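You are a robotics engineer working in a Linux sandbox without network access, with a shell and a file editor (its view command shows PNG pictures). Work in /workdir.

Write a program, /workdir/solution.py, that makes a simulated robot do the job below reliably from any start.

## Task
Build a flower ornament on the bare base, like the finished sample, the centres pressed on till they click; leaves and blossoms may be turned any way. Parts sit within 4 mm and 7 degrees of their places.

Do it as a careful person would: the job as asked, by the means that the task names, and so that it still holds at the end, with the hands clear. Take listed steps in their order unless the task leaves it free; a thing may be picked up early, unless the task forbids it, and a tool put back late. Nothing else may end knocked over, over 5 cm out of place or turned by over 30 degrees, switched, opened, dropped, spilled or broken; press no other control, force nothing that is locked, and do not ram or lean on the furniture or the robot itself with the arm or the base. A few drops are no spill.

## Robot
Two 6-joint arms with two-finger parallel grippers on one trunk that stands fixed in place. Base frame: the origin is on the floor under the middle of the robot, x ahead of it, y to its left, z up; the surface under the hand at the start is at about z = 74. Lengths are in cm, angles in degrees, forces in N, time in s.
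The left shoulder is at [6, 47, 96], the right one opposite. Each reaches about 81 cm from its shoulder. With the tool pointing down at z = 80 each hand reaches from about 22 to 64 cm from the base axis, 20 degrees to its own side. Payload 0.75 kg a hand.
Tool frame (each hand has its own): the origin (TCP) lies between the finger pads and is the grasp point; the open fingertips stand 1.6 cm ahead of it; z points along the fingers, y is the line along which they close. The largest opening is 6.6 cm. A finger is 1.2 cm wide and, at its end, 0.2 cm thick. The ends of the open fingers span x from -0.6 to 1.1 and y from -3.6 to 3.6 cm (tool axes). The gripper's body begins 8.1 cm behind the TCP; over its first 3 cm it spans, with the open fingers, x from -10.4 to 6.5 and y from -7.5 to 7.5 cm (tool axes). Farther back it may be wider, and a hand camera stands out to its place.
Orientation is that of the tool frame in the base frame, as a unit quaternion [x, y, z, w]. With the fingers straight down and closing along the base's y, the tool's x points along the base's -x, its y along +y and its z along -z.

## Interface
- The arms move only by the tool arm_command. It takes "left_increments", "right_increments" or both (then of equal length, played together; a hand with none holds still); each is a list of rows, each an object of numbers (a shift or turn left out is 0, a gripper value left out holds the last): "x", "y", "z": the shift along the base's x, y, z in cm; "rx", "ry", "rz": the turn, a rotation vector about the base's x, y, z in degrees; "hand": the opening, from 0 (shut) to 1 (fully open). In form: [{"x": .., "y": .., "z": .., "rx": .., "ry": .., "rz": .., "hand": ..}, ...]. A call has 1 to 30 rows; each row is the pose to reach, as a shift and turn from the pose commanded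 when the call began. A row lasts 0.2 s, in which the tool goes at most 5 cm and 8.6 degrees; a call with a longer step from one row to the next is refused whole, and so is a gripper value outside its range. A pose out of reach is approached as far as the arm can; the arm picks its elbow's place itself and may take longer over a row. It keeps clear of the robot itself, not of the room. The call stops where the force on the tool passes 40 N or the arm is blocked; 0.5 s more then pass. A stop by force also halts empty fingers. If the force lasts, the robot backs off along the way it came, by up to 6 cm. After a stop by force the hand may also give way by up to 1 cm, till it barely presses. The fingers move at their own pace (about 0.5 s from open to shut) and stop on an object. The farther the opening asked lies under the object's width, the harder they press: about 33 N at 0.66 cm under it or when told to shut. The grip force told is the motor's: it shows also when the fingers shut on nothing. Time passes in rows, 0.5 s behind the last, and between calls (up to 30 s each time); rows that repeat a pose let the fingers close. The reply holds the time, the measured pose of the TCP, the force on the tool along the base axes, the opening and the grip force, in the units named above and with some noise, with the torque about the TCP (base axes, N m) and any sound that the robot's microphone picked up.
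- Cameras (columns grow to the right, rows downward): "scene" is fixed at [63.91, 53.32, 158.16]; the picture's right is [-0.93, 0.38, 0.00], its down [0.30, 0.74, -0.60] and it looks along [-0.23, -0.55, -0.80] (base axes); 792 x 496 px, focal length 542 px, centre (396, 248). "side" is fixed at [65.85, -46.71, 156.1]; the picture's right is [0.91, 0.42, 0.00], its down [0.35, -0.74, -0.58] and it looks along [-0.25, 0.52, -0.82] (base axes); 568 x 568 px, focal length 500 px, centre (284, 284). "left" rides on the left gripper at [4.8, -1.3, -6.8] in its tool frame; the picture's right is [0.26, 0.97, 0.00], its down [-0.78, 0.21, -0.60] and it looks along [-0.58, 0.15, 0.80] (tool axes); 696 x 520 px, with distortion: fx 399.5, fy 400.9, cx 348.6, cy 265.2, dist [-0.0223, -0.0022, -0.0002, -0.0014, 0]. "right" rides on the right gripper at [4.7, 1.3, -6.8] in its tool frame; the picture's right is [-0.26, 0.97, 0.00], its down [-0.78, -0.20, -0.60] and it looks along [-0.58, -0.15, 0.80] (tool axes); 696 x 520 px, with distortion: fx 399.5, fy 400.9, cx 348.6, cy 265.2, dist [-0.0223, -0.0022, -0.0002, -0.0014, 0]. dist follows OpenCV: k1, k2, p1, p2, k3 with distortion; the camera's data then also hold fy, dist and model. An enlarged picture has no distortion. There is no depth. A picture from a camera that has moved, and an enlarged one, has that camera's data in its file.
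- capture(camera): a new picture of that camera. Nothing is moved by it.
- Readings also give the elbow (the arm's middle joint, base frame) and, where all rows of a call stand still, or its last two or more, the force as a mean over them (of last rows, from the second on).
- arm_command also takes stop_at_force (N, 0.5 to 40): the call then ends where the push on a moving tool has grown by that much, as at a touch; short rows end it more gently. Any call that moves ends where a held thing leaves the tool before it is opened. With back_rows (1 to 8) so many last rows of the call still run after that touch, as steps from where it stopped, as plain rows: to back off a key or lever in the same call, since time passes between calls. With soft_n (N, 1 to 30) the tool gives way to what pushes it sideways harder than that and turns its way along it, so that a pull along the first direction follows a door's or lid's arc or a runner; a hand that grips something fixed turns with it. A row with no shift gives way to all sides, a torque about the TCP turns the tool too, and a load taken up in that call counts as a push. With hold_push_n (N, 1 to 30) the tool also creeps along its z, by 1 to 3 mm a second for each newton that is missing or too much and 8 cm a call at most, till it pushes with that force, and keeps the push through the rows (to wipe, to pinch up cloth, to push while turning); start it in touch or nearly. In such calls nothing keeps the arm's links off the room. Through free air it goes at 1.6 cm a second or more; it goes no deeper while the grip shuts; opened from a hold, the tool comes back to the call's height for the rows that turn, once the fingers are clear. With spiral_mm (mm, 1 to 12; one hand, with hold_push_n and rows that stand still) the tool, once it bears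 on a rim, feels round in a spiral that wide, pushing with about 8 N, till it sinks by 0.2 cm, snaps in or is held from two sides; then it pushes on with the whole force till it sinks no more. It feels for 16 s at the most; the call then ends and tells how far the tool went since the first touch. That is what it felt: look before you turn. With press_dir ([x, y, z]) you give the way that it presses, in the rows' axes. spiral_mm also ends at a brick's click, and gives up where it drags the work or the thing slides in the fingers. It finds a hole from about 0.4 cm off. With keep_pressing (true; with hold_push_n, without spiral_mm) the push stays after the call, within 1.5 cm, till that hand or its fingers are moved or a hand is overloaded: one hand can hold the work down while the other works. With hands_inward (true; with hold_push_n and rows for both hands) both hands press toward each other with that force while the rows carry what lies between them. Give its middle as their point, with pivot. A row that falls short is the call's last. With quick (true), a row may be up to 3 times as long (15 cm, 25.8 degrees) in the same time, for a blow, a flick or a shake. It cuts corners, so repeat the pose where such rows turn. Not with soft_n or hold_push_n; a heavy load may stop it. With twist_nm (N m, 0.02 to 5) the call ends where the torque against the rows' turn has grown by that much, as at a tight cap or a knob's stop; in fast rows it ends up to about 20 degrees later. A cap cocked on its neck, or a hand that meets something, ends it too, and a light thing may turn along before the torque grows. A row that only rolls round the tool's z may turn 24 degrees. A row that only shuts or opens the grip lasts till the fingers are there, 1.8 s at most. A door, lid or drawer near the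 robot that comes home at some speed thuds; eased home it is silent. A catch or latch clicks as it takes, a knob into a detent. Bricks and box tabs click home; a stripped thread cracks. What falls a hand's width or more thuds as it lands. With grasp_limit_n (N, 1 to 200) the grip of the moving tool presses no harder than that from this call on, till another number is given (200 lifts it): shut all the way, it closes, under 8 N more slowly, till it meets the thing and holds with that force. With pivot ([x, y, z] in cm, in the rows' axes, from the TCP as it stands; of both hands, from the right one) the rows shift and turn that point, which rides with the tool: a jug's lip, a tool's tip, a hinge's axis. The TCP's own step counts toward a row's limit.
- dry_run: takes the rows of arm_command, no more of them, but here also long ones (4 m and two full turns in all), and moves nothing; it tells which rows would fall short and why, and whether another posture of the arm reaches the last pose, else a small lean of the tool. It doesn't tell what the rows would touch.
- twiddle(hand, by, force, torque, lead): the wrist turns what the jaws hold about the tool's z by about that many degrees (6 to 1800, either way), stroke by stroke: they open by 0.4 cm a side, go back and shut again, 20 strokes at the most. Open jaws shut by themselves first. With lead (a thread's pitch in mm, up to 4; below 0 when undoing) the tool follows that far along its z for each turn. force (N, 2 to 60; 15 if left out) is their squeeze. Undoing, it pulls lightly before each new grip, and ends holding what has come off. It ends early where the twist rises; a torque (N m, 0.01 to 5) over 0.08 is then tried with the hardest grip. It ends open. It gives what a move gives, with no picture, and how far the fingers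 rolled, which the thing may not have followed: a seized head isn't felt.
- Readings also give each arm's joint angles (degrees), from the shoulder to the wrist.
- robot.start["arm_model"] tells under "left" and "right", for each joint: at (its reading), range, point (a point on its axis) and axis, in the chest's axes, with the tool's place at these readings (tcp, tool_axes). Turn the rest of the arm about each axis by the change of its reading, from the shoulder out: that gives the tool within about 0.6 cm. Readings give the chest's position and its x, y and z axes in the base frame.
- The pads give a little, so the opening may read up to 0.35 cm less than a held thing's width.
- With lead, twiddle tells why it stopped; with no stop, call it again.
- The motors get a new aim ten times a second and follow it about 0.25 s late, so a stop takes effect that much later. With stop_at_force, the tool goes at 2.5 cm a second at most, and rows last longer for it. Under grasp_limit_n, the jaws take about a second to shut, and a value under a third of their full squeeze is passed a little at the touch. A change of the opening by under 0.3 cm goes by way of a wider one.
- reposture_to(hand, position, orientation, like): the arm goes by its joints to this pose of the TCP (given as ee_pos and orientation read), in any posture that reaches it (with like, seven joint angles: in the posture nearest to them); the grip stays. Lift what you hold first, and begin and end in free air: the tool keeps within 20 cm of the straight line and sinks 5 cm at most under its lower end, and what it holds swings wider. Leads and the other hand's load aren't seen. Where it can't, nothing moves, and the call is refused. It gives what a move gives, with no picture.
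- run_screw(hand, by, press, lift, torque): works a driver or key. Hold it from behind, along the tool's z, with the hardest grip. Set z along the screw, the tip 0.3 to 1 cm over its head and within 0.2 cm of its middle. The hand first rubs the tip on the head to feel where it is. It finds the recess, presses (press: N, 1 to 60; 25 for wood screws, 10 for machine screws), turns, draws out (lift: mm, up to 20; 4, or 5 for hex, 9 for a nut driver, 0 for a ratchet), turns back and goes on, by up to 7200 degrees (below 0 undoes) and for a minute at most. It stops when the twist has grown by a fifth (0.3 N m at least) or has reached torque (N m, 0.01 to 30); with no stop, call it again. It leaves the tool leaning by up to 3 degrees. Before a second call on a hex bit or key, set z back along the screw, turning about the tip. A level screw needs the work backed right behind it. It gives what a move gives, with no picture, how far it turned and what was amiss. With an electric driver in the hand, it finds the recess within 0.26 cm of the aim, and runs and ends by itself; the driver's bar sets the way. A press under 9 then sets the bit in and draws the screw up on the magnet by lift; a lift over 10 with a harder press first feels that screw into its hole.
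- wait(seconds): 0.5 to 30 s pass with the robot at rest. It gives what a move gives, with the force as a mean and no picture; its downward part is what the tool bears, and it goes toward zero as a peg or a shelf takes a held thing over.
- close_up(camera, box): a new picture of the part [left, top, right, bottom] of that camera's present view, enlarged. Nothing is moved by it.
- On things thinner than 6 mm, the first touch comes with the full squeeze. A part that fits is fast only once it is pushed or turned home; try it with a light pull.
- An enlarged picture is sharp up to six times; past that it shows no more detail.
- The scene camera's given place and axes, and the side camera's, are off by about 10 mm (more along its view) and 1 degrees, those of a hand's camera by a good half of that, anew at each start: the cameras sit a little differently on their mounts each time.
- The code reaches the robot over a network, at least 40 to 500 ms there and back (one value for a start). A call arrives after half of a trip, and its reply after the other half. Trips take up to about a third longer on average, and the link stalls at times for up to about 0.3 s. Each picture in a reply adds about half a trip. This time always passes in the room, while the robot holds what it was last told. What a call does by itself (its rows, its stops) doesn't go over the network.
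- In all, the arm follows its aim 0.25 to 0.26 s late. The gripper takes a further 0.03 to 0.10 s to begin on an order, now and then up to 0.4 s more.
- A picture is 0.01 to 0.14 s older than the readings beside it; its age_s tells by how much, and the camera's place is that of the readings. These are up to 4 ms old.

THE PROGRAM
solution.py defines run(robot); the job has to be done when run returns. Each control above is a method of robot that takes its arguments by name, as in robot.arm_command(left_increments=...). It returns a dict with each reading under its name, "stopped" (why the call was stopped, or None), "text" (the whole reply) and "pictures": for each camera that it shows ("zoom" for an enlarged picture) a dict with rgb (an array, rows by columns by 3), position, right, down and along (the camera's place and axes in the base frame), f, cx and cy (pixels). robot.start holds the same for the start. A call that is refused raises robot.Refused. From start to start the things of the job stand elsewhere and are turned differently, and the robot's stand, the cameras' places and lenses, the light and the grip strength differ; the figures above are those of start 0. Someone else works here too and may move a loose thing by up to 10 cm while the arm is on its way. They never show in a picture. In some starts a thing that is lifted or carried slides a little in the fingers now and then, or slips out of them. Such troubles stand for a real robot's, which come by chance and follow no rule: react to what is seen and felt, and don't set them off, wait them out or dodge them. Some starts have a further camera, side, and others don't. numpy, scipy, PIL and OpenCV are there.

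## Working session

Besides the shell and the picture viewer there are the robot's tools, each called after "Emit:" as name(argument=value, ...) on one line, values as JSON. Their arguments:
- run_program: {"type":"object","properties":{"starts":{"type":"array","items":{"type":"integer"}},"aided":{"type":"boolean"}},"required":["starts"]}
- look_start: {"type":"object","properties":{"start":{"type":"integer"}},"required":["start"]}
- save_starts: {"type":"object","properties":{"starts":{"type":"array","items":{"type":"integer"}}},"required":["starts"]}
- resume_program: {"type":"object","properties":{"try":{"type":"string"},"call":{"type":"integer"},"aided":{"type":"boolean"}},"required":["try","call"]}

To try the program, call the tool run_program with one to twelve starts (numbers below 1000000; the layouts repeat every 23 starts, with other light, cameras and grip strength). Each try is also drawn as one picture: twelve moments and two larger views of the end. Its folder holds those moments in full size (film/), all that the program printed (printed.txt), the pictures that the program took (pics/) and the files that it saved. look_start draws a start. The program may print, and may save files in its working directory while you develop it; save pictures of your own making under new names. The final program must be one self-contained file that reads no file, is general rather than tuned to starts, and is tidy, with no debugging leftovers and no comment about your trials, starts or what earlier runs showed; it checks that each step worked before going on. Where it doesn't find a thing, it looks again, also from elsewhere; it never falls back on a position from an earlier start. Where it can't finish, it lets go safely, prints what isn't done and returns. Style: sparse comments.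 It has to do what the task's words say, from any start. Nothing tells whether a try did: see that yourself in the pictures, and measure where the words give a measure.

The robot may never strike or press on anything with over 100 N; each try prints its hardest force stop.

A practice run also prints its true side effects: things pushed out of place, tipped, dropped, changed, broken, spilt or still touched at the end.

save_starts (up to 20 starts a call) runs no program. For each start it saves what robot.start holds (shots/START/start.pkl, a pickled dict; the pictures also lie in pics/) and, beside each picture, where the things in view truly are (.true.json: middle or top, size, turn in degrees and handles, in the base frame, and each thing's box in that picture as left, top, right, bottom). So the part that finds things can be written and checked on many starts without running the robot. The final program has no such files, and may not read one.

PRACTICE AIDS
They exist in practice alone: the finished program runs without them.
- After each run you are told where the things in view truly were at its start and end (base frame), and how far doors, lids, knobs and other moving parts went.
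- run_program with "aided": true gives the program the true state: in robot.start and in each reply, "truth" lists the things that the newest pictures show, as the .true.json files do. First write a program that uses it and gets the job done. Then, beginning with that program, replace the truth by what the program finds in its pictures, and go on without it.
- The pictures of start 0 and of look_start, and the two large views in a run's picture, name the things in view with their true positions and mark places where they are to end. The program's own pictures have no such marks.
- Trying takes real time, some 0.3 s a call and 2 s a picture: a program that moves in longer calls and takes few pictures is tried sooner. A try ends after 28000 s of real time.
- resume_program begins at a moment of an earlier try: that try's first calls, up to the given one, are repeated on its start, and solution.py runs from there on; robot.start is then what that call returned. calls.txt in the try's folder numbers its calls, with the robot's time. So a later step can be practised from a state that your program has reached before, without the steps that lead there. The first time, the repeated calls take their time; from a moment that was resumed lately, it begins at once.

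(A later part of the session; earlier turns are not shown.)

```bash
cd /workdir && ls && wc -l src/*.py && cat build.py ed.py && cat src/70_handling.py
```

```text
a.txt
b.txt
build.py
cal007.pkl
chk.py
chk2.py
dbg
dev.py
devtail.py
e1.py
e2.py
e3.py
e4.py
ed.py
mont.py
o.png
old
pics
pops.py
runs
s023_135.pkl
shots
solution.py
src
start0
sv
t1.py
t10.py
t11.py
t12.py
t13.py
t14.py
t15.py
t16.py
t17.py
t18.py
t19.py
t2.py
t20.py
t21.py
t22.py
t22_1.pkl
t22_2.pkl
t23.py
t24.py
t25.py
t26.py
t27.py
t28.py
t29.py
t3.py
t30.py
t31.pkl
t31.py
t32.py
t33.py
t34.py
t35.py
t36.py
t4.py
t5.py
t6.py
t8.py
t9.py
v
x1.py
x2.py
x3.py
x4.py
x5.py
x6.py
x7.py
x8.py
x9.py
   103 src/00_head.py
   143 src/10_shapes.py
   368 src/20_vision.py
   246 src/30_arm.py
    80 src/40_calibration.py
   171 src/45_space.py
   173 src/50_finding.py
   448 src/55_bench.py
   261 src/60_planning.py
   442 src/70_handling.py
   102 src/80_job.py
  2537 total
import glob,sys,re
src=''.join(open(f).read() for f in sorted(glob.glob('/workdir/src/*.py')))
if len(sys.argv)>1 and sys.argv[1]=='final':
    src=''.join(l for l in src.splitlines(True) if not l.rstrip().endswith('#D'))
else:
    for f in sys.argv[1:]: src+=open(f).read()
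    src+=open('/workdir/devtail.py').read()
compile(src,'solution.py','exec')
open('/workdir/solution.py','w').write(src); print(len(src.splitlines()),'lines')
def sub(f,a,b):
    f='/workdir/src/'+[x for x in sorted(__import__('os').listdir('/workdir/src')) if x.startswith(f)][0] if f[0].isdigit() else f
    s=open(f).read(); assert s.count(a)==1,(f,a,s.count(a)); open(f,'w').write(s.replace(a,b))
def between(f,a,b,new):
    f='/workdir/src/'+[x for x in sorted(__import__('os').listdir('/workdir/src')) if x.startswith(f)][0]
    s=open(f).read(); i=s.index(a); j=s.index(b,i) if b else len(s); open(f,'w').write(s[:i]+new+s[j:])


# ---------------------------------------------------------------- taking a part

def forget(bench, part, why, fell=True):
    """Strikes out a part that is not where it was taken to be, and gives the failure to raise."""
    bench.last_seen = part.middle * [1, 1, 0] + TABLE * UP
    bench.parts.remove(part)
    if fell or part.length:
        bench.falls.append((part.sort, bench.last_seen))
    for arm in bench.arms:
        arm.held = None if arm.held is part else arm.held
    return Failed(f"{part} {why}")


def locate(bench, arm, part, radius, earlier=()):
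    """Fits a part that is not held to a new picture of the hand camera."""
    view, before = bench.look(arm), part.middle
    if radius:
        scan(view, part, radius, all_turns(part))
    matches = fit([(view, part)], (0.5, 0.3, 0.2, 0.12, 0.08, 0.05), earlier)
    (share, length), strain = agreement(view, part), np.linalg.norm(difference(arm.anchor.prior, arm.anchor.T)[:3])
    log("  locate", part.kind, part.T[:3, 3], heading(part.T[:3, 0]), share, length, likelihood(view, part), "lean", angle_between(part.T[:3, 2], UP), "anchor", difference(arm.anchor.prior, arm.anchor.T)[:3])  #D
    show("locate", view, [part])  #D
    if radius and part.kind == "centre":
        share = likelihood(view, part)
    if share < (0.55 if radius else 0.35) or length < 2 * part.shape.radius ** 0.5 or strain > 0.95:
        arm.anchor = None
        bench.misses.append((part.sort, before))
        raise forget(bench, part, "is not where it was taken to be", fell=False)
    view.cache.clear()
    return matches


def unsettle(part, play):
    """Lets the next fit move a held part in the fingers by about so many cm."""
    part.assume(part.local, doubt(play, (15 * play, 15 * play, 40 * play), apply(inverse(part.local), PAD)))


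def check_hold(bench, arm):
    """Measures how the held part sits in the fingers, seeking it farther and farther from where it sat."""
    part, before = arm.held, arm.held.local
    if not arm.holding:
        raise forget(bench, part, "is not in the fingers")
    view, found = bench.look(arm), []
    for play, radius in ((0.1, 0), (0.25, 0.75), (0.6, 1.8)):
        part.local = before
        unsettle(part, play)
        if radius:
            scan(view, part, radius, np.arange(-60, 61, 10) * (1 if part.kind == "leaf" else 0.4) if PERIOD[part.kind] else (0,))
        fit([(view, part)], (1.5 * play, play, 0.15, 0.08, 0.05))
        found.append((agreement(view, part)[0] - 0.15 * play, part.local))
        if found[-1][0] > 0.85:
            break
    share, part.local = max(found, key=lambda pair: pair[0])
    log("  hold", arm.opening, difference(before, part.local) * [1, 1, 1, 57, 57, 57], np.array([f[0] for f in found]))  #D
    show("hold", view, [part])  #D
    if share < 0.4:
        part.local = before
        raise Failed(f"{part} does not sit in the fingers as it should")


def seize(arm, part, inside):
    """Lowers the open fingers round a part and shuts them; inside is the tool's pose in the part's frame."""
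    goal, opening = inverse(arm.bias) @ part.T @ inside, arm.opening
    arm.settle(shifted(goal, 1.6 * UP), PAD, 0.3, 1.0, tries=2)
    arm.slide(goal, step=0.4)
    leaning = inside[2, 2] > -0.8 and not part.length
    arm.settle(goal, PAD, 0.15 if leaning else 0.25, 0.11 if leaning else 0.15, tries=2 + 3 * leaning)
    log("  at part", apply(goal, PAD) - apply(arm.T, PAD))  #D
    if part.kind == "leaf":  # its pointed shape shoots out of a hard grip that is askew
        arm.grip(0, 4)
        if not (2.1 < arm.opening < 2.6 or arm.opening > 5.5):
            log("  askew", arm.opening)  #D
            arm.grip(opening)
            arm.slide(shifted(arm.T, 3 * UP))
            raise Failed(f"{part} did not come to rest between the fingers")
    arm.grip(0, 18 if part.kind == "leaf" else 200)
    local = inverse(arm.bias @ arm.T) @ part.T
    arm.held, arm.width, part.parent, part.fallen = part, arm.opening, arm.frame, False
    part.local = shifted(local, [0, inverse(inside)[1, 3] - local[1, 3], 0])
    arm.bodies()


def approach(bench, arm, part, inside, opening):
    """Brings the fingers over a part, and finds it exactly; till it is struck out, this counts as a setback."""
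    planned, room = part.T @ inside, bench.room(arm, opening, [part], alone=True)
    lookout = lookout_over(room, planned)
    bench.setbacks.append((part.sort, arm, planned))
    if lookout is None:
        raise Failed(f"there is no free way to {part}")
    bench.make_way(arm, [lookout, arm.kin.solve(planned)])
    bench.travel(arm, lookout, opening)
    part.unsure(0.8)
    matches = locate(bench, arm, part, 2.5)
    change, joints = difference(planned, part.T @ inside), arm.kin.solve(part.T @ inside)
    if np.linalg.norm(change * [1, 1, 1, 4, 4, 4]) > 1.8 or joints is None or room.clearance(joints, working=True) < -0.3:
        bench.setbacks.pop()
        raise Failed(f"{part} lies otherwise than planned")
    arm.slide(shifted(inverse(arm.bias) @ part.T @ inside, 2.2 * UP), rest=2)
    locate(bench, arm, part, 0, matches)


def take(bench, arm, part, hold, tilt):
    inside, width = grasp(part, hold, tilt)
    approach(bench, arm, part, inside, opening_for(width))
    room = bench.room(arm, opening_for(width), [part], alone=True)
    lower = [grasp(part, hold, tilt, high)[0] for high in (0, 0.5) if tilt > 33]
    seize(arm, part, next((T for T in lower if merit(room, part.T @ T) > -4), inside))
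    arm.slide(shifted(arm.T, (4.6 if part.length else 2.5) * UP), step=0.6)
    check_hold(bench, arm)
    bench.setbacks.pop()


def drag(bench, part, way):
    """Sets a corner of the shut fingertips in the part's hole and draws it along the table."""
    arm, inside, tip = way.arm, hook(part, way.along, way.tilt), FINGER_ENDS[0]
    approach(bench, arm, part, inside, opening_for(0))
    arm.grip(0)
    goal = shifted(inverse(arm.bias) @ part.T @ inside, -0.15 * UP)
    arm.settle(shifted(goal, 1.1 * UP), tip, 0.15, 0.3)
    arm.slide(goal, step=0.3)
    log("  hooked", apply(goal, tip) - apply(arm.T, tip), arm.force)  #D
    arm.slide(shifted(goal, way.shift), step=0.4)
    log("  dragged", apply(goal, tip) + way.shift - apply(arm.T, tip), arm.force)  #D
    arm.slide(shifted(arm.T, 3 * UP), step=0.6)
    part.local = intended = shifted(part.local, way.shift)
    part.unsure(0.8)
    locate(bench, arm, part, 4)
    if flat(part.T[:3, 3] - intended[:3, 3]) < flat(way.shift) / 2:
        bench.setbacks.pop()


# ---------------------------------------------------------------- lining a part up with its seat

def loosen(bodies):
    """Lets the next fit find anew how these parts lean on the base or on each other."""
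    for body in bodies:
        if isinstance(body, Part):
            body.assume(body.local, doubt(0.04, (1.5, 1.5, 3)))


class Sighting:
    """Views of a held part and of its seat, fitted together."""

    def __init__(self, bench, arm, seat):
        self.bench, self.arm, self.seat, self.part = bench, arm, seat, arm.held
        self.matches, self.lines, self.eyes, self.stands = [], [], [], []
        self.fixed = {name: Body(camera.T, doubt(0.3, 0.05)) for name, camera in bench.fixed.items()}
        self.targets = own_bodies(bench, seat) + [bench.base] * (seat.on is bench.base)
        unsettle(self.part, 0.1)
        loosen(self.targets)

    @property
    def mouth(self):
        return apply(self.seat.T, self.seat.travel * UP)

    def frame(self):
        own = apply(self.part.T, self.part.shape.cloud)
        return np.vstack([own, self.mouth + corners(np.array([-3.5, -3.5, -5.5]), np.array([3.5, 3.5, 1]))])

    def promise(self, camera, blockers):
        """From 0 to 1, how much a camera at this pose would show of the part and the seat where they meet."""
        view = View(dict(rgb=np.zeros((300, 400, 0)), f=260, cx=200, cy=150), Body(camera), np.ones(3), blockers)
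        view.camera.local = camera @ pose(R=swing(UP, apply(inverse(camera), self.mouth)))
        view.f = 12 * np.linalg.norm(camera[:3, 3] - self.mouth)
        lengths = []
        for bodies, around in (([self.part], self.part.T[:3, 3]), (self.targets, self.mouth)):
            points = np.vstack([outline(view, body, 3.0)[0] for body in bodies])
            lengths.append(0.25 * np.sum(np.linalg.norm(points - around, axis=1) < 3.4))
        return min(1.0, min(lengths) / 5)

    def look(self, eye):
        """Adds a view to the fit, if it shows both the part and the seat as they should be."""
        view = self.bench.look(eye, None if eye is self.arm else self.frame())
        view.camera = self.fixed.get(eye, view.camera)
        held = Twin(self.part)
        movable = {b.origin: b.local for body in [held, view.camera] + self.targets for b in body.chain()}
        slack = (0.8, 0.5, 0.32, 0.2, 0.12, 0.08, 0.05)[eye in self.eyes:]
        matches = fit([(view, body) for body in [held] + self.targets], slack, self.matches)
        shares, lengths = np.transpose([agreement(view, body) for body in self.targets])
        part_seen, seat_seen = agreement(view, held)[0] > 0.45, shares @ lengths > max(2.5, 0.55 * lengths.sum())
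        lower_end = np.prod(agreement(view, held, held.T[:3, 3]))
        show("sight", view, [held] + self.targets)  #D
        rep = (np.array(agreement(view, held)), lower_end, shares, lengths)  #D
        view.cache.clear()
        if part_seen and seat_seen:
            self.matches += matches
        else:
            for body, local in movable.items():
                body.local = local
        if part_seen and seat_seen and lower_end > 1.5:
            self.lines.append(unit(self.mouth - view.camera.T[:3, 3]))
            self.eyes += [eye] * (eye not in self.eyes)
        log("  sight", getattr(eye, "hand", eye), *rep, part_seen and seat_seen, "off", self.offset(), "hand", difference(self.part.prior, self.part.local) * [1, 1, 1, 57, 57, 57], "lean", np.degrees(self.seat.T[:2, 2]))  #D
        return part_seen and seat_seen

    @staticmethod
    def vagueness(lines):
        """How ill these lines of sight fix a level offset: 1 for two at right angles, more for worse."""
        lines = [line for i, line in enumerate(lines) if all(angle_between(line, other) > 8 for other in lines[:i])]
        grip = sum((np.eye(3) - np.outer(line, line) for line in lines), 0.01 * np.eye(3))
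        return np.linalg.eigvalsh(np.linalg.inv(grip)[:2, :2])[-1]

    def watcher_posture(self):
        """Where the other hand's camera adds most to what has been seen."""
        bench, mouth, found = self.bench, self.mouth, []
        watcher = bench.other(self.arm)
        lowered = self.arm.kin.solve(shifted(self.arm.T, self.seat.T[:3, 3] - self.part.T[:3, 3]), self.arm.joints)
        room = bench.room(watcher, other_also_at=[q for q in [lowered] if q is not None])
        postures = [watcher.joints]
        for side, rise, far in itertools.product(range(-60, 61, 15), (14, 26, 38, 50), (22, 30, 40)):
            azimuth = radial(watcher, mouth) + side
            place = mouth + far * (np.sin(np.radians(rise)) * UP - np.cos(np.radians(rise)) * toward(azimuth))
            R = tool_axes(azimuth - 0.3 * side, 66 - rise)
            postures.append(watcher.kin.solve(pose(place - R @ watcher.mount[:3, 3], R)))
        for joints in postures:
            comfort = ease(watcher.kin, joints, 0)
            if comfort > NEVER:
                camera = watcher.kin.forward(joints) @ watcher.mount
                seen, far = in_sight(camera, np.array([mouth, self.part.T[:3, 3]]))
                line = unit(mouth - camera[:3, 3])
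                new = all(angle_between(line, mouth - stand) > 10 for stand in self.stands)
                if new and seen.all() and camera[2, 3] > TABLE + 12 and room.clearance(joints) > 2.5:
                    gain = np.log(self.vagueness(self.lines + [line])) if self.lines else 0.0
                    found.append((0.5 * comfort - gain - far[0] / 60 - 0.4 * np.abs(joints - watcher.joints).max(), joints, camera))
        blockers = [b for b in bench.blockers() if b.parent is not watcher.frame and b.shape is not LINK]
        found = sorted(found, key=lambda way: -way[0])[:25]
        found = [(value + 2.5 * self.promise(camera, blockers), joints) for value, joints, camera in found]
        for _, joints in sorted(found, key=lambda way: -way[0])[:4]:
            if room.plain_route(watcher.joints, joints) is not None:
                return joints

    def gather(self):
        """Looks till the part's offset from its seat is known in both level directions."""
        bench, watcher = self.bench, self.bench.other(self.arm)
        self.look(self.arm)
        for name, camera in self.fixed.items():
            if self.promise(camera.T, bench.blockers()) > 0.7:
                self.look(name)
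        for _ in range(3):
            joints = self.watcher_posture() if self.vagueness(self.lines) > 2.5 else None
            if joints is None:
                break
            if np.abs(joints - watcher.joints).max() > 0.01:
                bench.travel(watcher, joints)
            self.stands.append((watcher.T @ watcher.mount)[:3, 3])
            self.look(watcher)
        if not self.lines:
            raise Failed(f"{self.part} could not be seen against its seat")

    def again(self):
        """Looks once more from the same places, for the part may have shifted in the fingers; tells whether it was seen."""
        self.matches = [m for m in self.matches if m["body"].origin is not self.part]
        unsettle(self.part, 0.12)
        return any([self.look(eye) for eye in self.eyes])

    def offset(self):
        """Where the part is now, in the seat's frame."""
        self.arm.bodies()
        return apply(inverse(self.seat.T), self.part.T[:3, 3])


# ---------------------------------------------------------------- putting a part on

class Insertion(Sighting):
    """Brings a held part down on its seat at a given turn, learning how far from its aim the arm lands."""

    def __init__(self, bench, arm, seat, yaw):
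        super().__init__(bench, arm, seat)
        self.yaw, self.trim, self.gain = yaw, np.zeros(3), 0.85

    def goal(self, height):
        """The tool's pose, by the readings, that holds the part in line with its seat and so far over it."""
        return inverse(self.arm.bias) @ self.seat.T @ pose(height * UP, yawed(self.yaw)) @ inverse(self.part.local)

    def dip(self, top, bottom, rise=True, aside=np.zeros(3)):
        """Gives the height over the seat that the part comes down to."""
        goal, end = shifted(self.goal(bottom), aside), self.part.local[:3, 3]
        self.arm.descend(shifted(goal, self.trim), top - bottom, rise)
        if not self.arm.holding:
            raise Failed(f"{self.part} has slipped out")
        if bottom > self.seat.rim:
            miss = apply(goal, end) - apply(self.arm.T, end)
            if miss[2] < -1.1:
                raise Failed(f"something holds {self.part} up")
            self.trim, self.gain = np.clip(self.trim + self.gain * miss, -0.7, 0.7), 0.55
        log("  dip", bottom - self.seat.rim, self.offset() - self.seat.rim * UP, "trim", self.trim, self.arm.force)  #D
        return self.offset()[2]

    def enter(self):
        """Dips the part, more and more to the sides, till it goes in over the rim; it hovers to be looked at before each dip."""
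        rim = self.seat.rim
        self.dip(self.seat.travel + 1.55, self.seat.travel + 0.65)
        for attempt in range(7):
            if not self.again():
                return False
            self.dip(rim + 1.25 if attempt else self.seat.travel + 1.25, rim + 0.5)
            if self.dip(rim + 0.8, rim - 0.5, aside=0.025 * attempt * (attempt > 1) * toward(137 * attempt)) < rim - 0.28:
                return True
            self.dip(rim + 1.4, rim + 0.6)
        return False

    def lower(self):
        """Slides the part down in short goes, so that it is not forced where it sticks; gives the height that is left."""
        height = self.offset()[2]
        for _ in range(6):
            before, height = height, self.dip(height, max(-0.25, height - 1.2), rise=False)
            if height < 0.15 or height > before - 0.1:
                break
        return height

    def straighten(self):
        """Brings the stem under the held part upright."""
        stem = self.seat.host
        if stem is not self.bench.base:
            stem.local = stem.seat.local @ pose(R=yawed(heading(stem.local[:3, 0])))
            way = (self.seat.T[:3, 3] - apply(self.seat.T, self.offset())) * [1, 1, 0]
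            self.arm.settle(shifted(self.arm.T, way), self.part.local[:3, 3], 0.25, 0.4, tries=2)
            log("  straighten", way)  #D

    def run(self):
        """Tells whether the part is on its seat or, having slipped out over it, may be."""
        self.arm.heard = ""
        try:
            self.gather()
            if not self.enter() or self.lower() > self.seat.rim - 0.4:
                return False
            if self.seat.kind == "centre":
                self.arm.press((7, 11))
            self.straighten()
            return True
        except Failed as error:
            log("FAILED in insertion", error)  #D
            print(f"Trying again: {error}.")
            self.arm.rest()
            return not self.arm.holding


def release(arm, host, local, lift):
    """Opens the fingers and draws them up; the part stays at this pose on its host."""
    part = arm.held
    arm.grip(opening_for(max(arm.opening, arm.width) + 0.1))
    arm.held, part.parent, part.local, part.score = None, host, local, 1.0
    arm.slide(shifted(arm.T, lift * UP), step=0.6)


def inspect(bench, eyes, part, seat, least):
    """How far over its seat a part sits that has been let go; least is how well it has to show there."""
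    bodies, seated, views = list(dict.fromkeys([part] + own_bodies(bench, seat))), part.local, []
    frame = apply(seat.T, corners(np.array([-4, -4, -5]), np.array([4, 4, 2 + (part.length or 0)])))
    for some in (eyes, [name for name in bench.fixed if name not in eyes]):
        part.local = seated
        loosen(bodies)
        part.assume(seated, doubt((0.05, 0.05, 0.3), (2, 2, 6)))
        views += [bench.look(eye, frame) for eye in some]
        for view in views:
            view.camera = view.camera if view.camera.parent else Body(view.camera.T, doubt(0.3, 0.05))
        fit([(view, body) for view in views for body in bodies + [bench.base] * (seat.on is bench.base)], (0.5, 0.3, 0.2, 0.12, 0.08, 0.05))
        (share, length), height = mean_agreement(views, part), difference(seated, part.local)[2]
        log("  inspect", share, length, height, "lean", np.degrees(part.T[:2, 2]), np.degrees(seat.T[:2, 2]), np.ravel([agreement(view, part) for view in views]))  #D
        if share > 0.6 and length > 3 and height < 0.25:
            break
    for view in views: show("inspect", view, bodies)  #D
    if share < least and length > 3:
        raise forget(bench, part, "did not stay on its seat")
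    return height


def push_home(arm, centre):
    """Presses on the top of a centre with shut fingertips."""
    arm.grip(0)
    R = arm.T[:3, :3]
    tip = FINGER_ENDS[np.argmin(FINGER_ENDS @ R[2])]
    goal = pose(apply(inverse(arm.bias) @ centre.T, 2 * centre.shape.middle) - R @ tip, R)
    arm.settle(shifted(goal, 0.7 * UP), tip, 0.12, 0.3)
    log("  push", apply(goal, tip) - apply(arm.T, tip))  #D
    arm.slide(shifted(goal, -0.1 * UP), step=0.3)
    arm.press((5, 9, 14, 20))
    arm.slide(shifted(arm.T, 2 * UP), step=0.6)


def hover(bench, arm, seat):
    """Carries the held part over a seat; gives the turn at which it is to go on."""
    part = arm.held
    room = bench.room(arm, opening_for(arm.opening), [part] + own_bodies(bench, seat), alone=True)
    value, yaw = placement(room, inverse(part.local), seat)
    if value < NEVER:
        raise Failed(f"{part} can't be put on as it is held")
    seated = seat.T @ pose(R=yawed(yaw)) @ inverse(part.local)
    above = arm.kin.solve(shifted(seated, (seat.travel + 1.6) * UP))
    bench.make_way(arm, [above, arm.kin.solve(seated)])
    bench.travel(arm, above)
    check_hold(bench, arm)
    return yaw


def put(bench, arm, seat):
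    """Puts the held part on a seat and lets go; tells whether it is fast there."""
    part = arm.held
    for _ in range(4):
        yaw = hover(bench, arm, seat)
        if seat.on is None:
            arm.descend(seat.T @ pose(-0.2 * UP, yawed(yaw)) @ inverse(part.local), 1.8, rise=False)
            arm.bodies()
            release(arm, None, on_table(part.T), 2.5)
            return False
        insertion = Insertion(bench, arm, seat, yaw)
        if insertion.run():
            slipped, inside, eyes = not arm.holding, inverse(part.local), list(dict.fromkeys([arm] + insertion.eyes[-1:]))
            release(arm, seat.host, seat.local @ pose(R=yawed(yaw)), seat.travel + 2)
            height = inspect(bench, eyes, part, seat, 0.5 if slipped else 0.3)
            for _ in range(3):
                if seat.kind == "centre" and not arm.clicked:
                    push_home(arm, part)
                    height = inspect(bench, eyes, part, seat, 0.3)
            if seat.kind == "centre" or height < 0.35:
                part.local = shifted(part.local, -height * UP)
                return seat.kind != "centre" or arm.clicked
            seize(arm, part, inside)
        arm.slide(insertion.goal(seat.travel + 1.6), step=0.6)
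    raise Failed(f"{part} did not go on")


def put_down(bench, arm):
    """Lays the held part on a free spot of the table, as flat as the hand allows, and leaves it to be found anew."""
    part, options = arm.held, []
    room = bench.room(arm, opening_for(arm.opening), [part], alone=True)
    for spot, side, tilt in itertools.product(free_spots(bench, part), (0, -40, 40), range(-40, 56, 4)):
        T = resting(part.shape, spot, tool_axes(radial(arm, spot) + side, tilt) @ part.local[:3, :3])
        tool = T @ inverse(part.local)
        value = min(merit(room, shifted(tool, up * UP)) for up in (0.2, 2.5))
        if value > NEVER:
            options.append((value - 8 * apply(T, part.shape.middle)[2], tool))
    if not options:
        raise Failed(f"there is no place to put {part} down")
    tool = max(options, key=lambda option: option[0])[1]
    bench.travel(arm, arm.kin.solve(shifted(tool, 2.5 * UP)))
    arm.descend(tool, 2.5, rise=False)
    arm.bodies()
    release(arm, None, part.T, 3)
    forget(bench, part, "was put down")
```

```bash
cd /workdir && cat src/00_head.py src/30_arm.py src/80_job.py
```

```text
"""Builds the clay flower ornament: hearts on the pegs, then stem, leaf, blossom and centre for each flower.

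Every part is located by fitting its outline to the pictures. One hand carries it, and both
hand cameras line it up with its place before it is lowered.
"""
import collections
import copy
import functools
import itertools
import math

import cv2
import numpy as np
from scipy.spatial import ConvexHull
from scipy.spatial.transform import Rotation

cv2.setNumThreads(1)

HANDS = ("left", "right")
UP = np.array([0.0, 0.0, 1.0])
TABLE = 74.0


class Failed(Exception):
    """A step did not work out; the caller may look again and retry."""


# ---------------------------------------------------------------- geometry

def unit(v):
    return np.asarray(v, float) / (np.linalg.norm(v) + 1e-12)


def turn(rotvec):
    angle = math.hypot(*rotvec) + 1e-30
    x, y, z = (float(v) / angle for v in rotvec)
    c, s = math.cos(angle), math.sin(angle)
    k = 1 - c
    return np.array([[c + x * x * k, x * y * k - z * s, x * z * k + y * s],
                     [x * y * k + z * s, c + y * y * k, y * z * k - x * s],
                     [x * z * k - y * s, y * z * k + x * s, c + z * z * k]])


def rotvec(R):
    cosine, axis = (R[0, 0] + R[1, 1] + R[2, 2] - 1) / 2, np.array([R[2, 1] - R[1, 2], R[0, 2] - R[2, 0], R[1, 0] - R[0, 1]]) / 2
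    if cosine < -0.9:
        return Rotation.from_matrix(R).as_rotvec()
    sine = math.hypot(*axis) + 1e-30
    return axis * (math.atan2(sine, cosine) / sine)


def yawed(degrees):
    return turn([0, 0, np.radians(degrees)])


def pose(p=(0, 0, 0), R=np.eye(3)):
    T = np.zeros((4, 4))
    T[:3, :3], T[:3, 3], T[3, 3] = R, p, 1
    return T


def inverse(T):
    return pose(-T[:3, :3].T @ T[:3, 3], T[:3, :3].T)


def apply(T, points):
    return np.asarray(points, float) @ T[:3, :3].T + T[:3, 3]


def shifted(T, d):
    return pose(T[:3, 3] + d, T[:3, :3])


def heading(v):
    return np.degrees(np.arctan2(v[1], v[0]))


def toward(degrees):
    return np.array([np.cos(np.radians(degrees)), np.sin(np.radians(degrees)), 0.0])


def wrap(degrees, period=360.0):
    return (degrees + period / 2) % period - period / 2


def angle_between(a, b):
    return np.degrees(np.arccos(np.clip(unit(a) @ unit(b), -1, 1)))


def swing(a, b):
    """The shortest rotation that takes direction a to direction b."""
    return turn(unit(np.cross(a, b)) * np.radians(angle_between(a, b)))


def flat(v):
    return float(np.hypot(v[0], v[1]))


def tool_axes(azimuth, tilt):
    """Fingers closing level, leaning by tilt from straight down toward the azimuth."""
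    z = toward(azimuth) * np.sin(np.radians(tilt)) - UP * np.cos(np.radians(tilt))
    y = toward(azimuth + 90)
    return np.column_stack([np.cross(y, z), y, z])


# ---------------------------------------------------------------- arm kinematics

class Kinematics:
    """Joints in radians: waist, shoulder, elbow, forearm roll, wrist pitch, wrist roll."""

    def __init__(self, model, chest):
        real = [i for i, (low, high) in enumerate(model["range"]) if high > low]
        self.real = real
        self.limits = np.radians(model["range"])[real]
        at, point = np.radians(model["at"])[real], np.array(model["point"])[real] + chest
        self.side = float(np.sign(model["axis"][0][2]))
        self.shoulder = point[1]
        upper, fore = point[2] - point[1], point[4] - point[2]
        self.upper, self.fore = np.linalg.norm(upper), np.linalg.norm(fore)
        self.hand = np.linalg.norm(np.array(model["tcp"]) + chest - point[4])
        self.kink = np.arctan2(upper @ toward(np.degrees(self.side * at[0])), upper[2]) - at[1]

    def frames(self, q):
        """The tool's pose, and a point on each joint's axis with that axis."""
        R = turn([0, 0, self.side * q[0]])
        pitch = R[:, 1]
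        elbow = self.shoulder + self.upper * (R @ [np.sin(q[1] + self.kink), 0, np.cos(q[1] + self.kink)])
        R = R @ turn([0, q[1] + q[2] - np.pi / 2, 0])
        wrist, along = elbow + self.fore * R[:, 0], R[:, 0]
        R = R @ turn([self.side * q[3], 0, 0])
        bend = R[:, 1]
        R = R @ turn([0, q[4], 0]) @ turn([self.side * q[5], 0, 0])
        tool = pose(wrist + self.hand * R[:, 0], np.column_stack([-R[:, 2], R[:, 1], R[:, 0]]))
        points = np.array([self.shoulder, self.shoulder, elbow, wrist, wrist, wrist])
        return tool, points, np.array([self.side * UP, pitch, pitch, self.side * along, bend, self.side * R[:, 0]])

    def forward(self, q):
        return self.frames(q)[0]

    def jacobian(self, q):
        tool, points, axes = self.frames(q)
        return np.vstack([np.cross(axes, tool[:3, 3] - points).T, axes.T])

    def solve(self, T, near=None):
        """Joints for a tool pose, elbow up, with the wrist nearest to a posture; None where out of reach."""
        w = T[:3, 3] - self.hand * T[:3, 2] - self.shoulder
        far = np.linalg.norm(w)
        if not 8 < far < self.upper + self.fore - 0.3:
            return None
        lift = np.arccos((self.upper ** 2 + far ** 2 - self.fore ** 2) / (2 * self.upper * far))
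        inner = np.arccos((self.upper ** 2 + self.fore ** 2 - far ** 2) / (2 * self.upper * self.fore))
        waist, shoulder = np.arctan2(w[1], w[0]), np.arctan2(flat(w), w[2]) - lift - self.kink
        elbow = np.pi - inner + self.kink
        M = (turn([0, 0, waist]) @ turn([0, shoulder + elbow - np.pi / 2, 0])).T @ np.column_stack([T[:3, 2], T[:3, 1], -T[:3, 0]])
        q = np.array([self.side * waist, shoulder, elbow, self.side * np.arctan2(M[1, 0], -M[2, 0]),
                      np.arccos(np.clip(M[0, 0], -1, 1)), self.side * np.arctan2(M[0, 1], M[0, 2])])
        flipped = np.r_[q[:3], wrap(q[3] + np.pi, 2 * np.pi), -q[4], wrap(q[5] + np.pi, 2 * np.pi)]
        return min(q, flipped, key=lambda j: abs(j[3] - (0 if near is None else near[3])))

    def load(self, q):
        """Roughly the torque of the arm's own weight on each joint, in N m."""
        tool, points, axes = self.frames(q)
        masses = ((0.8, (points[1] + points[2]) / 2, 1), (0.75, (points[2] + points[3]) / 2, 2),
                  (0.9, 0.55 * points[3] + 0.45 * tool[:3, 3], 5))
        return sum(-0.098 * kg * (np.cross(at - points, UP) * axes).sum(1) * (np.arange(6) <= last) for kg, at, last in masses)


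def camera_pose(picture):
    u, _, v = np.linalg.svd(np.column_stack([picture["right"], picture["down"], picture["along"]]))
    return pose(picture["position"], u @ v)


def moved_by(x):
    return pose(x[:3], turn(x[3:]))


class Arm:
    """One arm: its true pose from the readings, and commands that make up for sag and joint friction."""
    SAG = np.radians([0, 0.16, 0.11, 0.3, 0.4, 0])
    BAND = np.radians([0.2, 0.65, 0.45, 0.2, 0.2, 0.25])
    GIVE = np.radians([0.8, 0.24, 0.24, 1.0, 0.5, 1.0])
    # deviations of the calibration: six joint offsets, flex of four joints, the camera's mount
    UNSURE = np.r_[np.radians([1.5, 1.0, 1.0, 3.0, 3.0, 3.0, 0.05, 0.1, 0.3, 0.3]), 0.5, 0.5, 1.0, np.radians([0.7] * 3)]

    def __init__(self, robot, hand):
        self.robot, self.hand = robot, hand
        self.kin = Kinematics(robot.start["arm_model"][hand], np.array(robot.start["chest position"]))
        self.fix, self.tension = np.zeros(16), np.zeros(6)
        self.note(robot.start)
        self.nominal_mount = inverse(self.read) @ camera_pose(robot.start["pictures"][hand])
        self.aim, self.trust, self.held, self.width, self.heard = None, 0.0, None, 0.0, ""
        self.anchor = self.frame = None

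    def bodies(self):
        """Fingers and palm as they stand. Their frame hangs on an anchor, which takes up the arm's error hereabouts."""
        T = self.T
        if self.anchor is None or np.linalg.norm(difference(self.anchor.prior, T) * [1, 1, 1, 30, 30, 30]) > 14:
            self.anchor, self.frame = Body(T, doubt(0.25, 0.4)), None
        local = inverse(self.anchor.prior) @ T
        if self.frame is None or np.abs(self.frame.prior - local).max() > 0.02:
            self.frame = Body(local, doubt(0.02, 0.08), self.anchor)
        if self.held:
            self.held.parent = self.frame
        _, elbow, wrist = self.kin.frames(self.joints)[1][1:4]
        links = [Body(pose(a, swing(UP, b - a)), shape=LINK) for a, b in ((self.kin.shoulder, elbow), (elbow, wrist))]
        return [Body(np.eye(4), None, self.frame, shape) for shape in (gripper(round(self.opening, 2)), PALM)] + links

    @property
    def bias(self):
        """Takes the tool's pose by the readings to that by the latest pictures."""
        return self.frame.T @ inverse(self.anchor.prior @ self.frame.prior)

    def note(self, reply):
        self.read = pose(reply[self.hand + "_ee_pos"], Rotation.from_quat(reply[self.hand + "_orientation"]).as_matrix())
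        self.q = np.radians(reply[self.hand + "_joint angles"])[self.kin.real]
        self.opening = reply[self.hand + "_opening"]
        self.force = np.array(reply.get(self.hand + "_mean force", reply[self.hand + "_contact_force"]))

    @staticmethod
    def offsets(load, fix):
        return fix[:6] + np.r_[0, fix[6:10], 0] * load

    def true(self, read, q):
        """The true pose of the tool, from the readings of its pose and of the joints."""
        return read @ inverse(self.kin.forward(q)) @ self.kin.forward(q + self.offsets(self.kin.load(q), self.fix))

    @property
    def T(self):
        return self.true(self.read, self.q)

    @property
    def mount(self):
        return self.nominal_mount @ moved_by(self.fix[10:])

    @property
    def joints(self):
        """The true joint angles; the tool's pose is read more finely than the joints themselves."""
        rough = self.q + self.offsets(self.kin.load(self.q), self.fix)
        fine = self.kin.solve(self.T, rough)
        return rough if fine is None or abs(rough[4]) < 0.12 else fine

    @property
    def holding(self):
        return self.held is not None and self.opening > (0.7 if self.held.length else 1.4)

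    @property
    def clicked(self):
        """Whether a snap has been heard, and no pop of it coming undone."""
        return self.heard.rfind("snap") > self.heard.rfind("pop")

    def command_for(self, joints, tension):
        load = self.kin.load(joints)
        return joints - self.offsets(load, self.fix) - self.SAG * load + tension

    def send(self, commands, opening=None, **options):
        """Plays joint commands as rows; the first command is the one that holds now."""
        poses = [self.kin.forward(commands[0])]
        for a, b in zip(commands, commands[1:]):
            for n in range(1, 80):
                more = [self.kin.forward(a + (b - a) * (i + 1) / n) for i in range(n)]
                steps = np.array([difference(A, B) for A, B in zip(poses[-1:] + more, more)])
                if (np.linalg.norm(steps[:, :3], axis=1).max() < 4.0 and np.linalg.norm(steps[:, 3:], axis=1).max() < 0.14
                        and np.abs(b - a).max() < 0.17 * n):
                    break
            poses += more
        self.aim = commands[-1]
        for first in range(0, len(poses) - 1, 30):
            origin, rows = poses[first], []
            for T in poses[first + 1:first + 31]:
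                values = np.r_[T[:3, 3] - origin[:3, 3], np.degrees(rotvec(T[:3, :3] @ origin[:3, :3].T))]
                rows.append(dict(zip(("x", "y", "z", "rx", "ry", "rz"), values.tolist())))
                if opening is not None:
                    rows[-1]["hand"] = float(np.clip(opening / 6.6, 0, 1))
            reply = self.robot.arm_command(**{self.hand + "_increments": rows}, **options)
            self.note(reply)
            self.heard += " ".join(line for line in reply["text"].splitlines() if line.startswith("heard"))
            if "heard" in reply["text"] or reply["stopped"]: log("  !", self.hand, reply["stopped"], reply["text"].splitlines()[-1], self.opening)  #D
            if reply["stopped"]:
                self.aim, self.tension = None, np.zeros(6)
                raise Failed(f"the {self.hand} arm was stopped: {reply['stopped']}")

    def command_now(self):
        """The joint command that holds now: as it was sent, corrected by where the arm came to rest."""
        implied = self.command_for(self.joints, self.tension)
        return implied if self.aim is None else implied + self.trust * (self.aim - implied)

    def follow(self, path, opening=None, rest=0, gently=False):
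        """Moves through true joint postures. gently: each joint first takes up its slack."""
        start = last = self.joints
        commands = [self.command_now()]
        for joints in path:
            step = joints - last
            before, self.tension = self.tension, np.where(np.abs(step) > 3e-4, np.sign(step) * self.BAND, self.tension)
            if gently and len(commands) == 1 and np.any(before * self.tension <= 0):
                commands += [self.command_for(last, self.tension)] * 2
            commands.append(self.command_for(joints, self.tension))
            last = joints
        self.trust = 0.4 if np.abs(last - start).max() < 0.06 else 0.0
        self.send(commands + commands[-1:] * rest, opening)

    def line(self, goal, step=1.0):
        """The joint postures along a straight line from the present pose."""
        T, joints, path = self.T, self.joints, []
        way, spin = goal[:3, 3] - T[:3, 3], rotvec(goal[:3, :3] @ T[:3, :3].T)
        n = int(max(np.linalg.norm(way), 25 * np.linalg.norm(spin)) / step) + 1
        for i in range(1, n + 1):
            joints = self.kin.solve(pose(T[:3, 3] + way * i / n, turn(spin * i / n) @ T[:3, :3]), joints)
            if joints is None:
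                raise Failed("out of reach")
            path.append(joints)
        return path

    def slide(self, goal, step=1.0, rest=1):
        self.follow(self.line(goal, step), rest=rest, gently=True)

    def descend(self, goal, drop, rise):
        """Comes straight down by drop to a pose, each joint always from the same side; rise: goes up there first."""
        high, low = (self.kin.solve(shifted(goal, up * UP), self.joints) for up in (drop, 0))
        if high is None or low is None:
            raise Failed("out of reach")
        now, self.trust = self.command_now(), 1.0
        self.tension = np.where(low - high > -1e-6, self.BAND, -self.BAND)
        down = [self.command_for(joints, self.tension) for joints in np.linspace(high, low, int(drop / 0.35) + 2)]
        self.send([now] + [self.command_for(high, -1.2 * self.tension)] * 3 * rise + down + down[-1:])

    def grip(self, opening, newtons=200):
        self.send([self.command_now()] * 2, opening, grasp_limit_n=newtons)

    def rest(self):
        self.send([self.command_now()] * 2)

    def press(self, forces):
        """Adds these downward forces one after the other till a click is heard, and takes them away again."""
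        now, bend = self.command_now(), self.GIVE * (self.kin.jacobian(self.joints)[:3].T @ -UP) / 100
        self.aim = now
        for newtons in forces:
            if not self.clicked:
                self.send([self.aim, (self.aim + now + bend * newtons) / 2] + [now + bend * newtons] * 2)
                log("  press", newtons, self.T[:3, 3], self.force)  #D
        self.send([self.aim, (self.aim + now) / 2, now - bend, now - bend])

    def settle(self, goal, point, side, height, tries=5):
        """Nudges the arm till a point of the tool is at its goal, and gives what is left of the way."""
        for attempt in range(tries + 1):
            miss = apply(goal, point) - apply(self.T, point)
            turned = np.degrees(np.linalg.norm(difference(goal, self.T)[3:]))
            if attempt == tries or (flat(miss) < side and abs(miss[2]) < height and turned < 1.5):
                return miss
            self.follow(self.line(goal, 0.5), rest=1, gently=flat(miss) > 0.4 or abs(miss[2]) > 0.4)


# ---------------------------------------------------------------- the job

class Job:
    def __init__(self, bench):
        self.bench, self.seats = bench, seats_on(bench.base)
        self.troubles = (Failed, ValueError, bench.robot.Refused)

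    def move(self, part, way):
        if isinstance(way, Drag):
            log("MOVE drag", part, part.T[:3, 3], way.merit, way.arm.hand, *way[2:])  #D
            return drag(self.bench, part, way)
        log("MOVE", part, part.T[:3, 3], way.merit, way.arm.hand, way.hold, way.tilt, "to", way.to if way.to in self.seats else way.to.T[:3, 3])  #D
        take(self.bench, way.arm, part, way.hold, way.tilt)
        way.to.firm = put(self.bench, way.arm, way.to)
        part.handy = True
        if way.to in self.seats:
            part.seat, way.to.part = way.to, part

    def clear_the_way(self):
        """Brings nearer the parts that the flowers would shut off."""
        for part in self.bench.loose() * 2:
            seat = next((seat for seat in self.seats if seat.part is None and seat.takes(part)), None)
            if seat and not part.length and not part.handy:
                planner = Planner(self.bench, part, seat)
                part.handy = not part.awry and best_merit(planner.takings(finished=True)) > -2.5
                for way in [] if part.handy else planner.ways(to_seat=False)[:1]:
                    self.move(part, way)

    def candidates(self, seat):
        """The parts that could go on a seat; the table is searched if none is known, or if a part has just gone missing."""
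        bench = self.bench
        if bench.last_seen is not None or not any(seat.takes(part) for part in bench.parts):
            near, bench.last_seen = bench.last_seen, None
            bench.search(bench.base.T[:3, 3] if near is None else near, bench.complete)
        return [part for part in bench.parts if seat.takes(part)]

    def fill(self, seat):
        """One go toward filling a seat; tells whether there was anything to try."""
        parts = self.candidates(seat)
        if seat.length:
            self.clear_the_way()
        options = [(way, part) for part in parts for way in Planner(self.bench, part, seat).ways()[:1]]
        if options:
            way, part = max(options, key=lambda option: option[0].merit + 3 * option[1].fallen)
            self.move(part, way)
        else: log("NO WAY", seat, [p.T[:3, 3] for p in parts])  #D
        return bool(options)

    def order(self):
        """Hearts first, then any stem that needs an empty hole to change hands in, then the flowers from short to tall."""
        def rank(seat):
            planners = [Planner(self.bench, part, seat) for part in self.bench.parts if seat.length and seat.takes(part)]
            return 0 if seat.kind == "heart" else 1 if any(not planner.direct(planner.takings()) for planner in planners) else 2

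        return sorted(self.seats, key=rank)

    def recover(self):
        """After a failure: frees the hands, and makes sure of the base if a part could not be put on."""
        bench = self.bench
        for arm in [arm for arm in bench.arms if arm.held]:
            arm.rest()
            arm.bodies()
            if arm.holding:
                put_down(bench, arm)
                bench.park(arm)
                bench.check_base()
            else:
                forget(bench, arm.held, "has slipped out")

    def build(self):
        for seat in self.order() * 3:
            for _ in range(6):
                if seat.part or (seat.after and not seat.after.part):
                    break
                try:
                    self.recover()
                    if not self.fill(seat):
                        break
                except self.troubles as error:
                    log("FAILED", error if isinstance(error, Failed) else traceback.format_exc())  #D
                    print(f"Trying again: {error}.")
        self.recover()


def run(robot):
    bench, job = Bench(robot), None
    try:
        bench.survey()
        for p in bench.parts: log("part", p, p.T[:2, 3], heading(p.T[:3, 0]), p.score)  #D
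        job = Job(bench)
        job.build()
    except (Failed, robot.Refused) as error:
        print(f"Gave up: {error}.")
    for arm in bench.arms:
        try:
            bench.park(arm)
        except (Failed, robot.Refused) as error:
            print(f"The {arm.hand} arm stays where it is: {error}.")
    left = [str(seat) for seat in job.seats if not seat.firm] if job else ["the whole ornament"]
    print("Not done: " + ", ".join(left) + "." if left else "The ornament is finished.")
```

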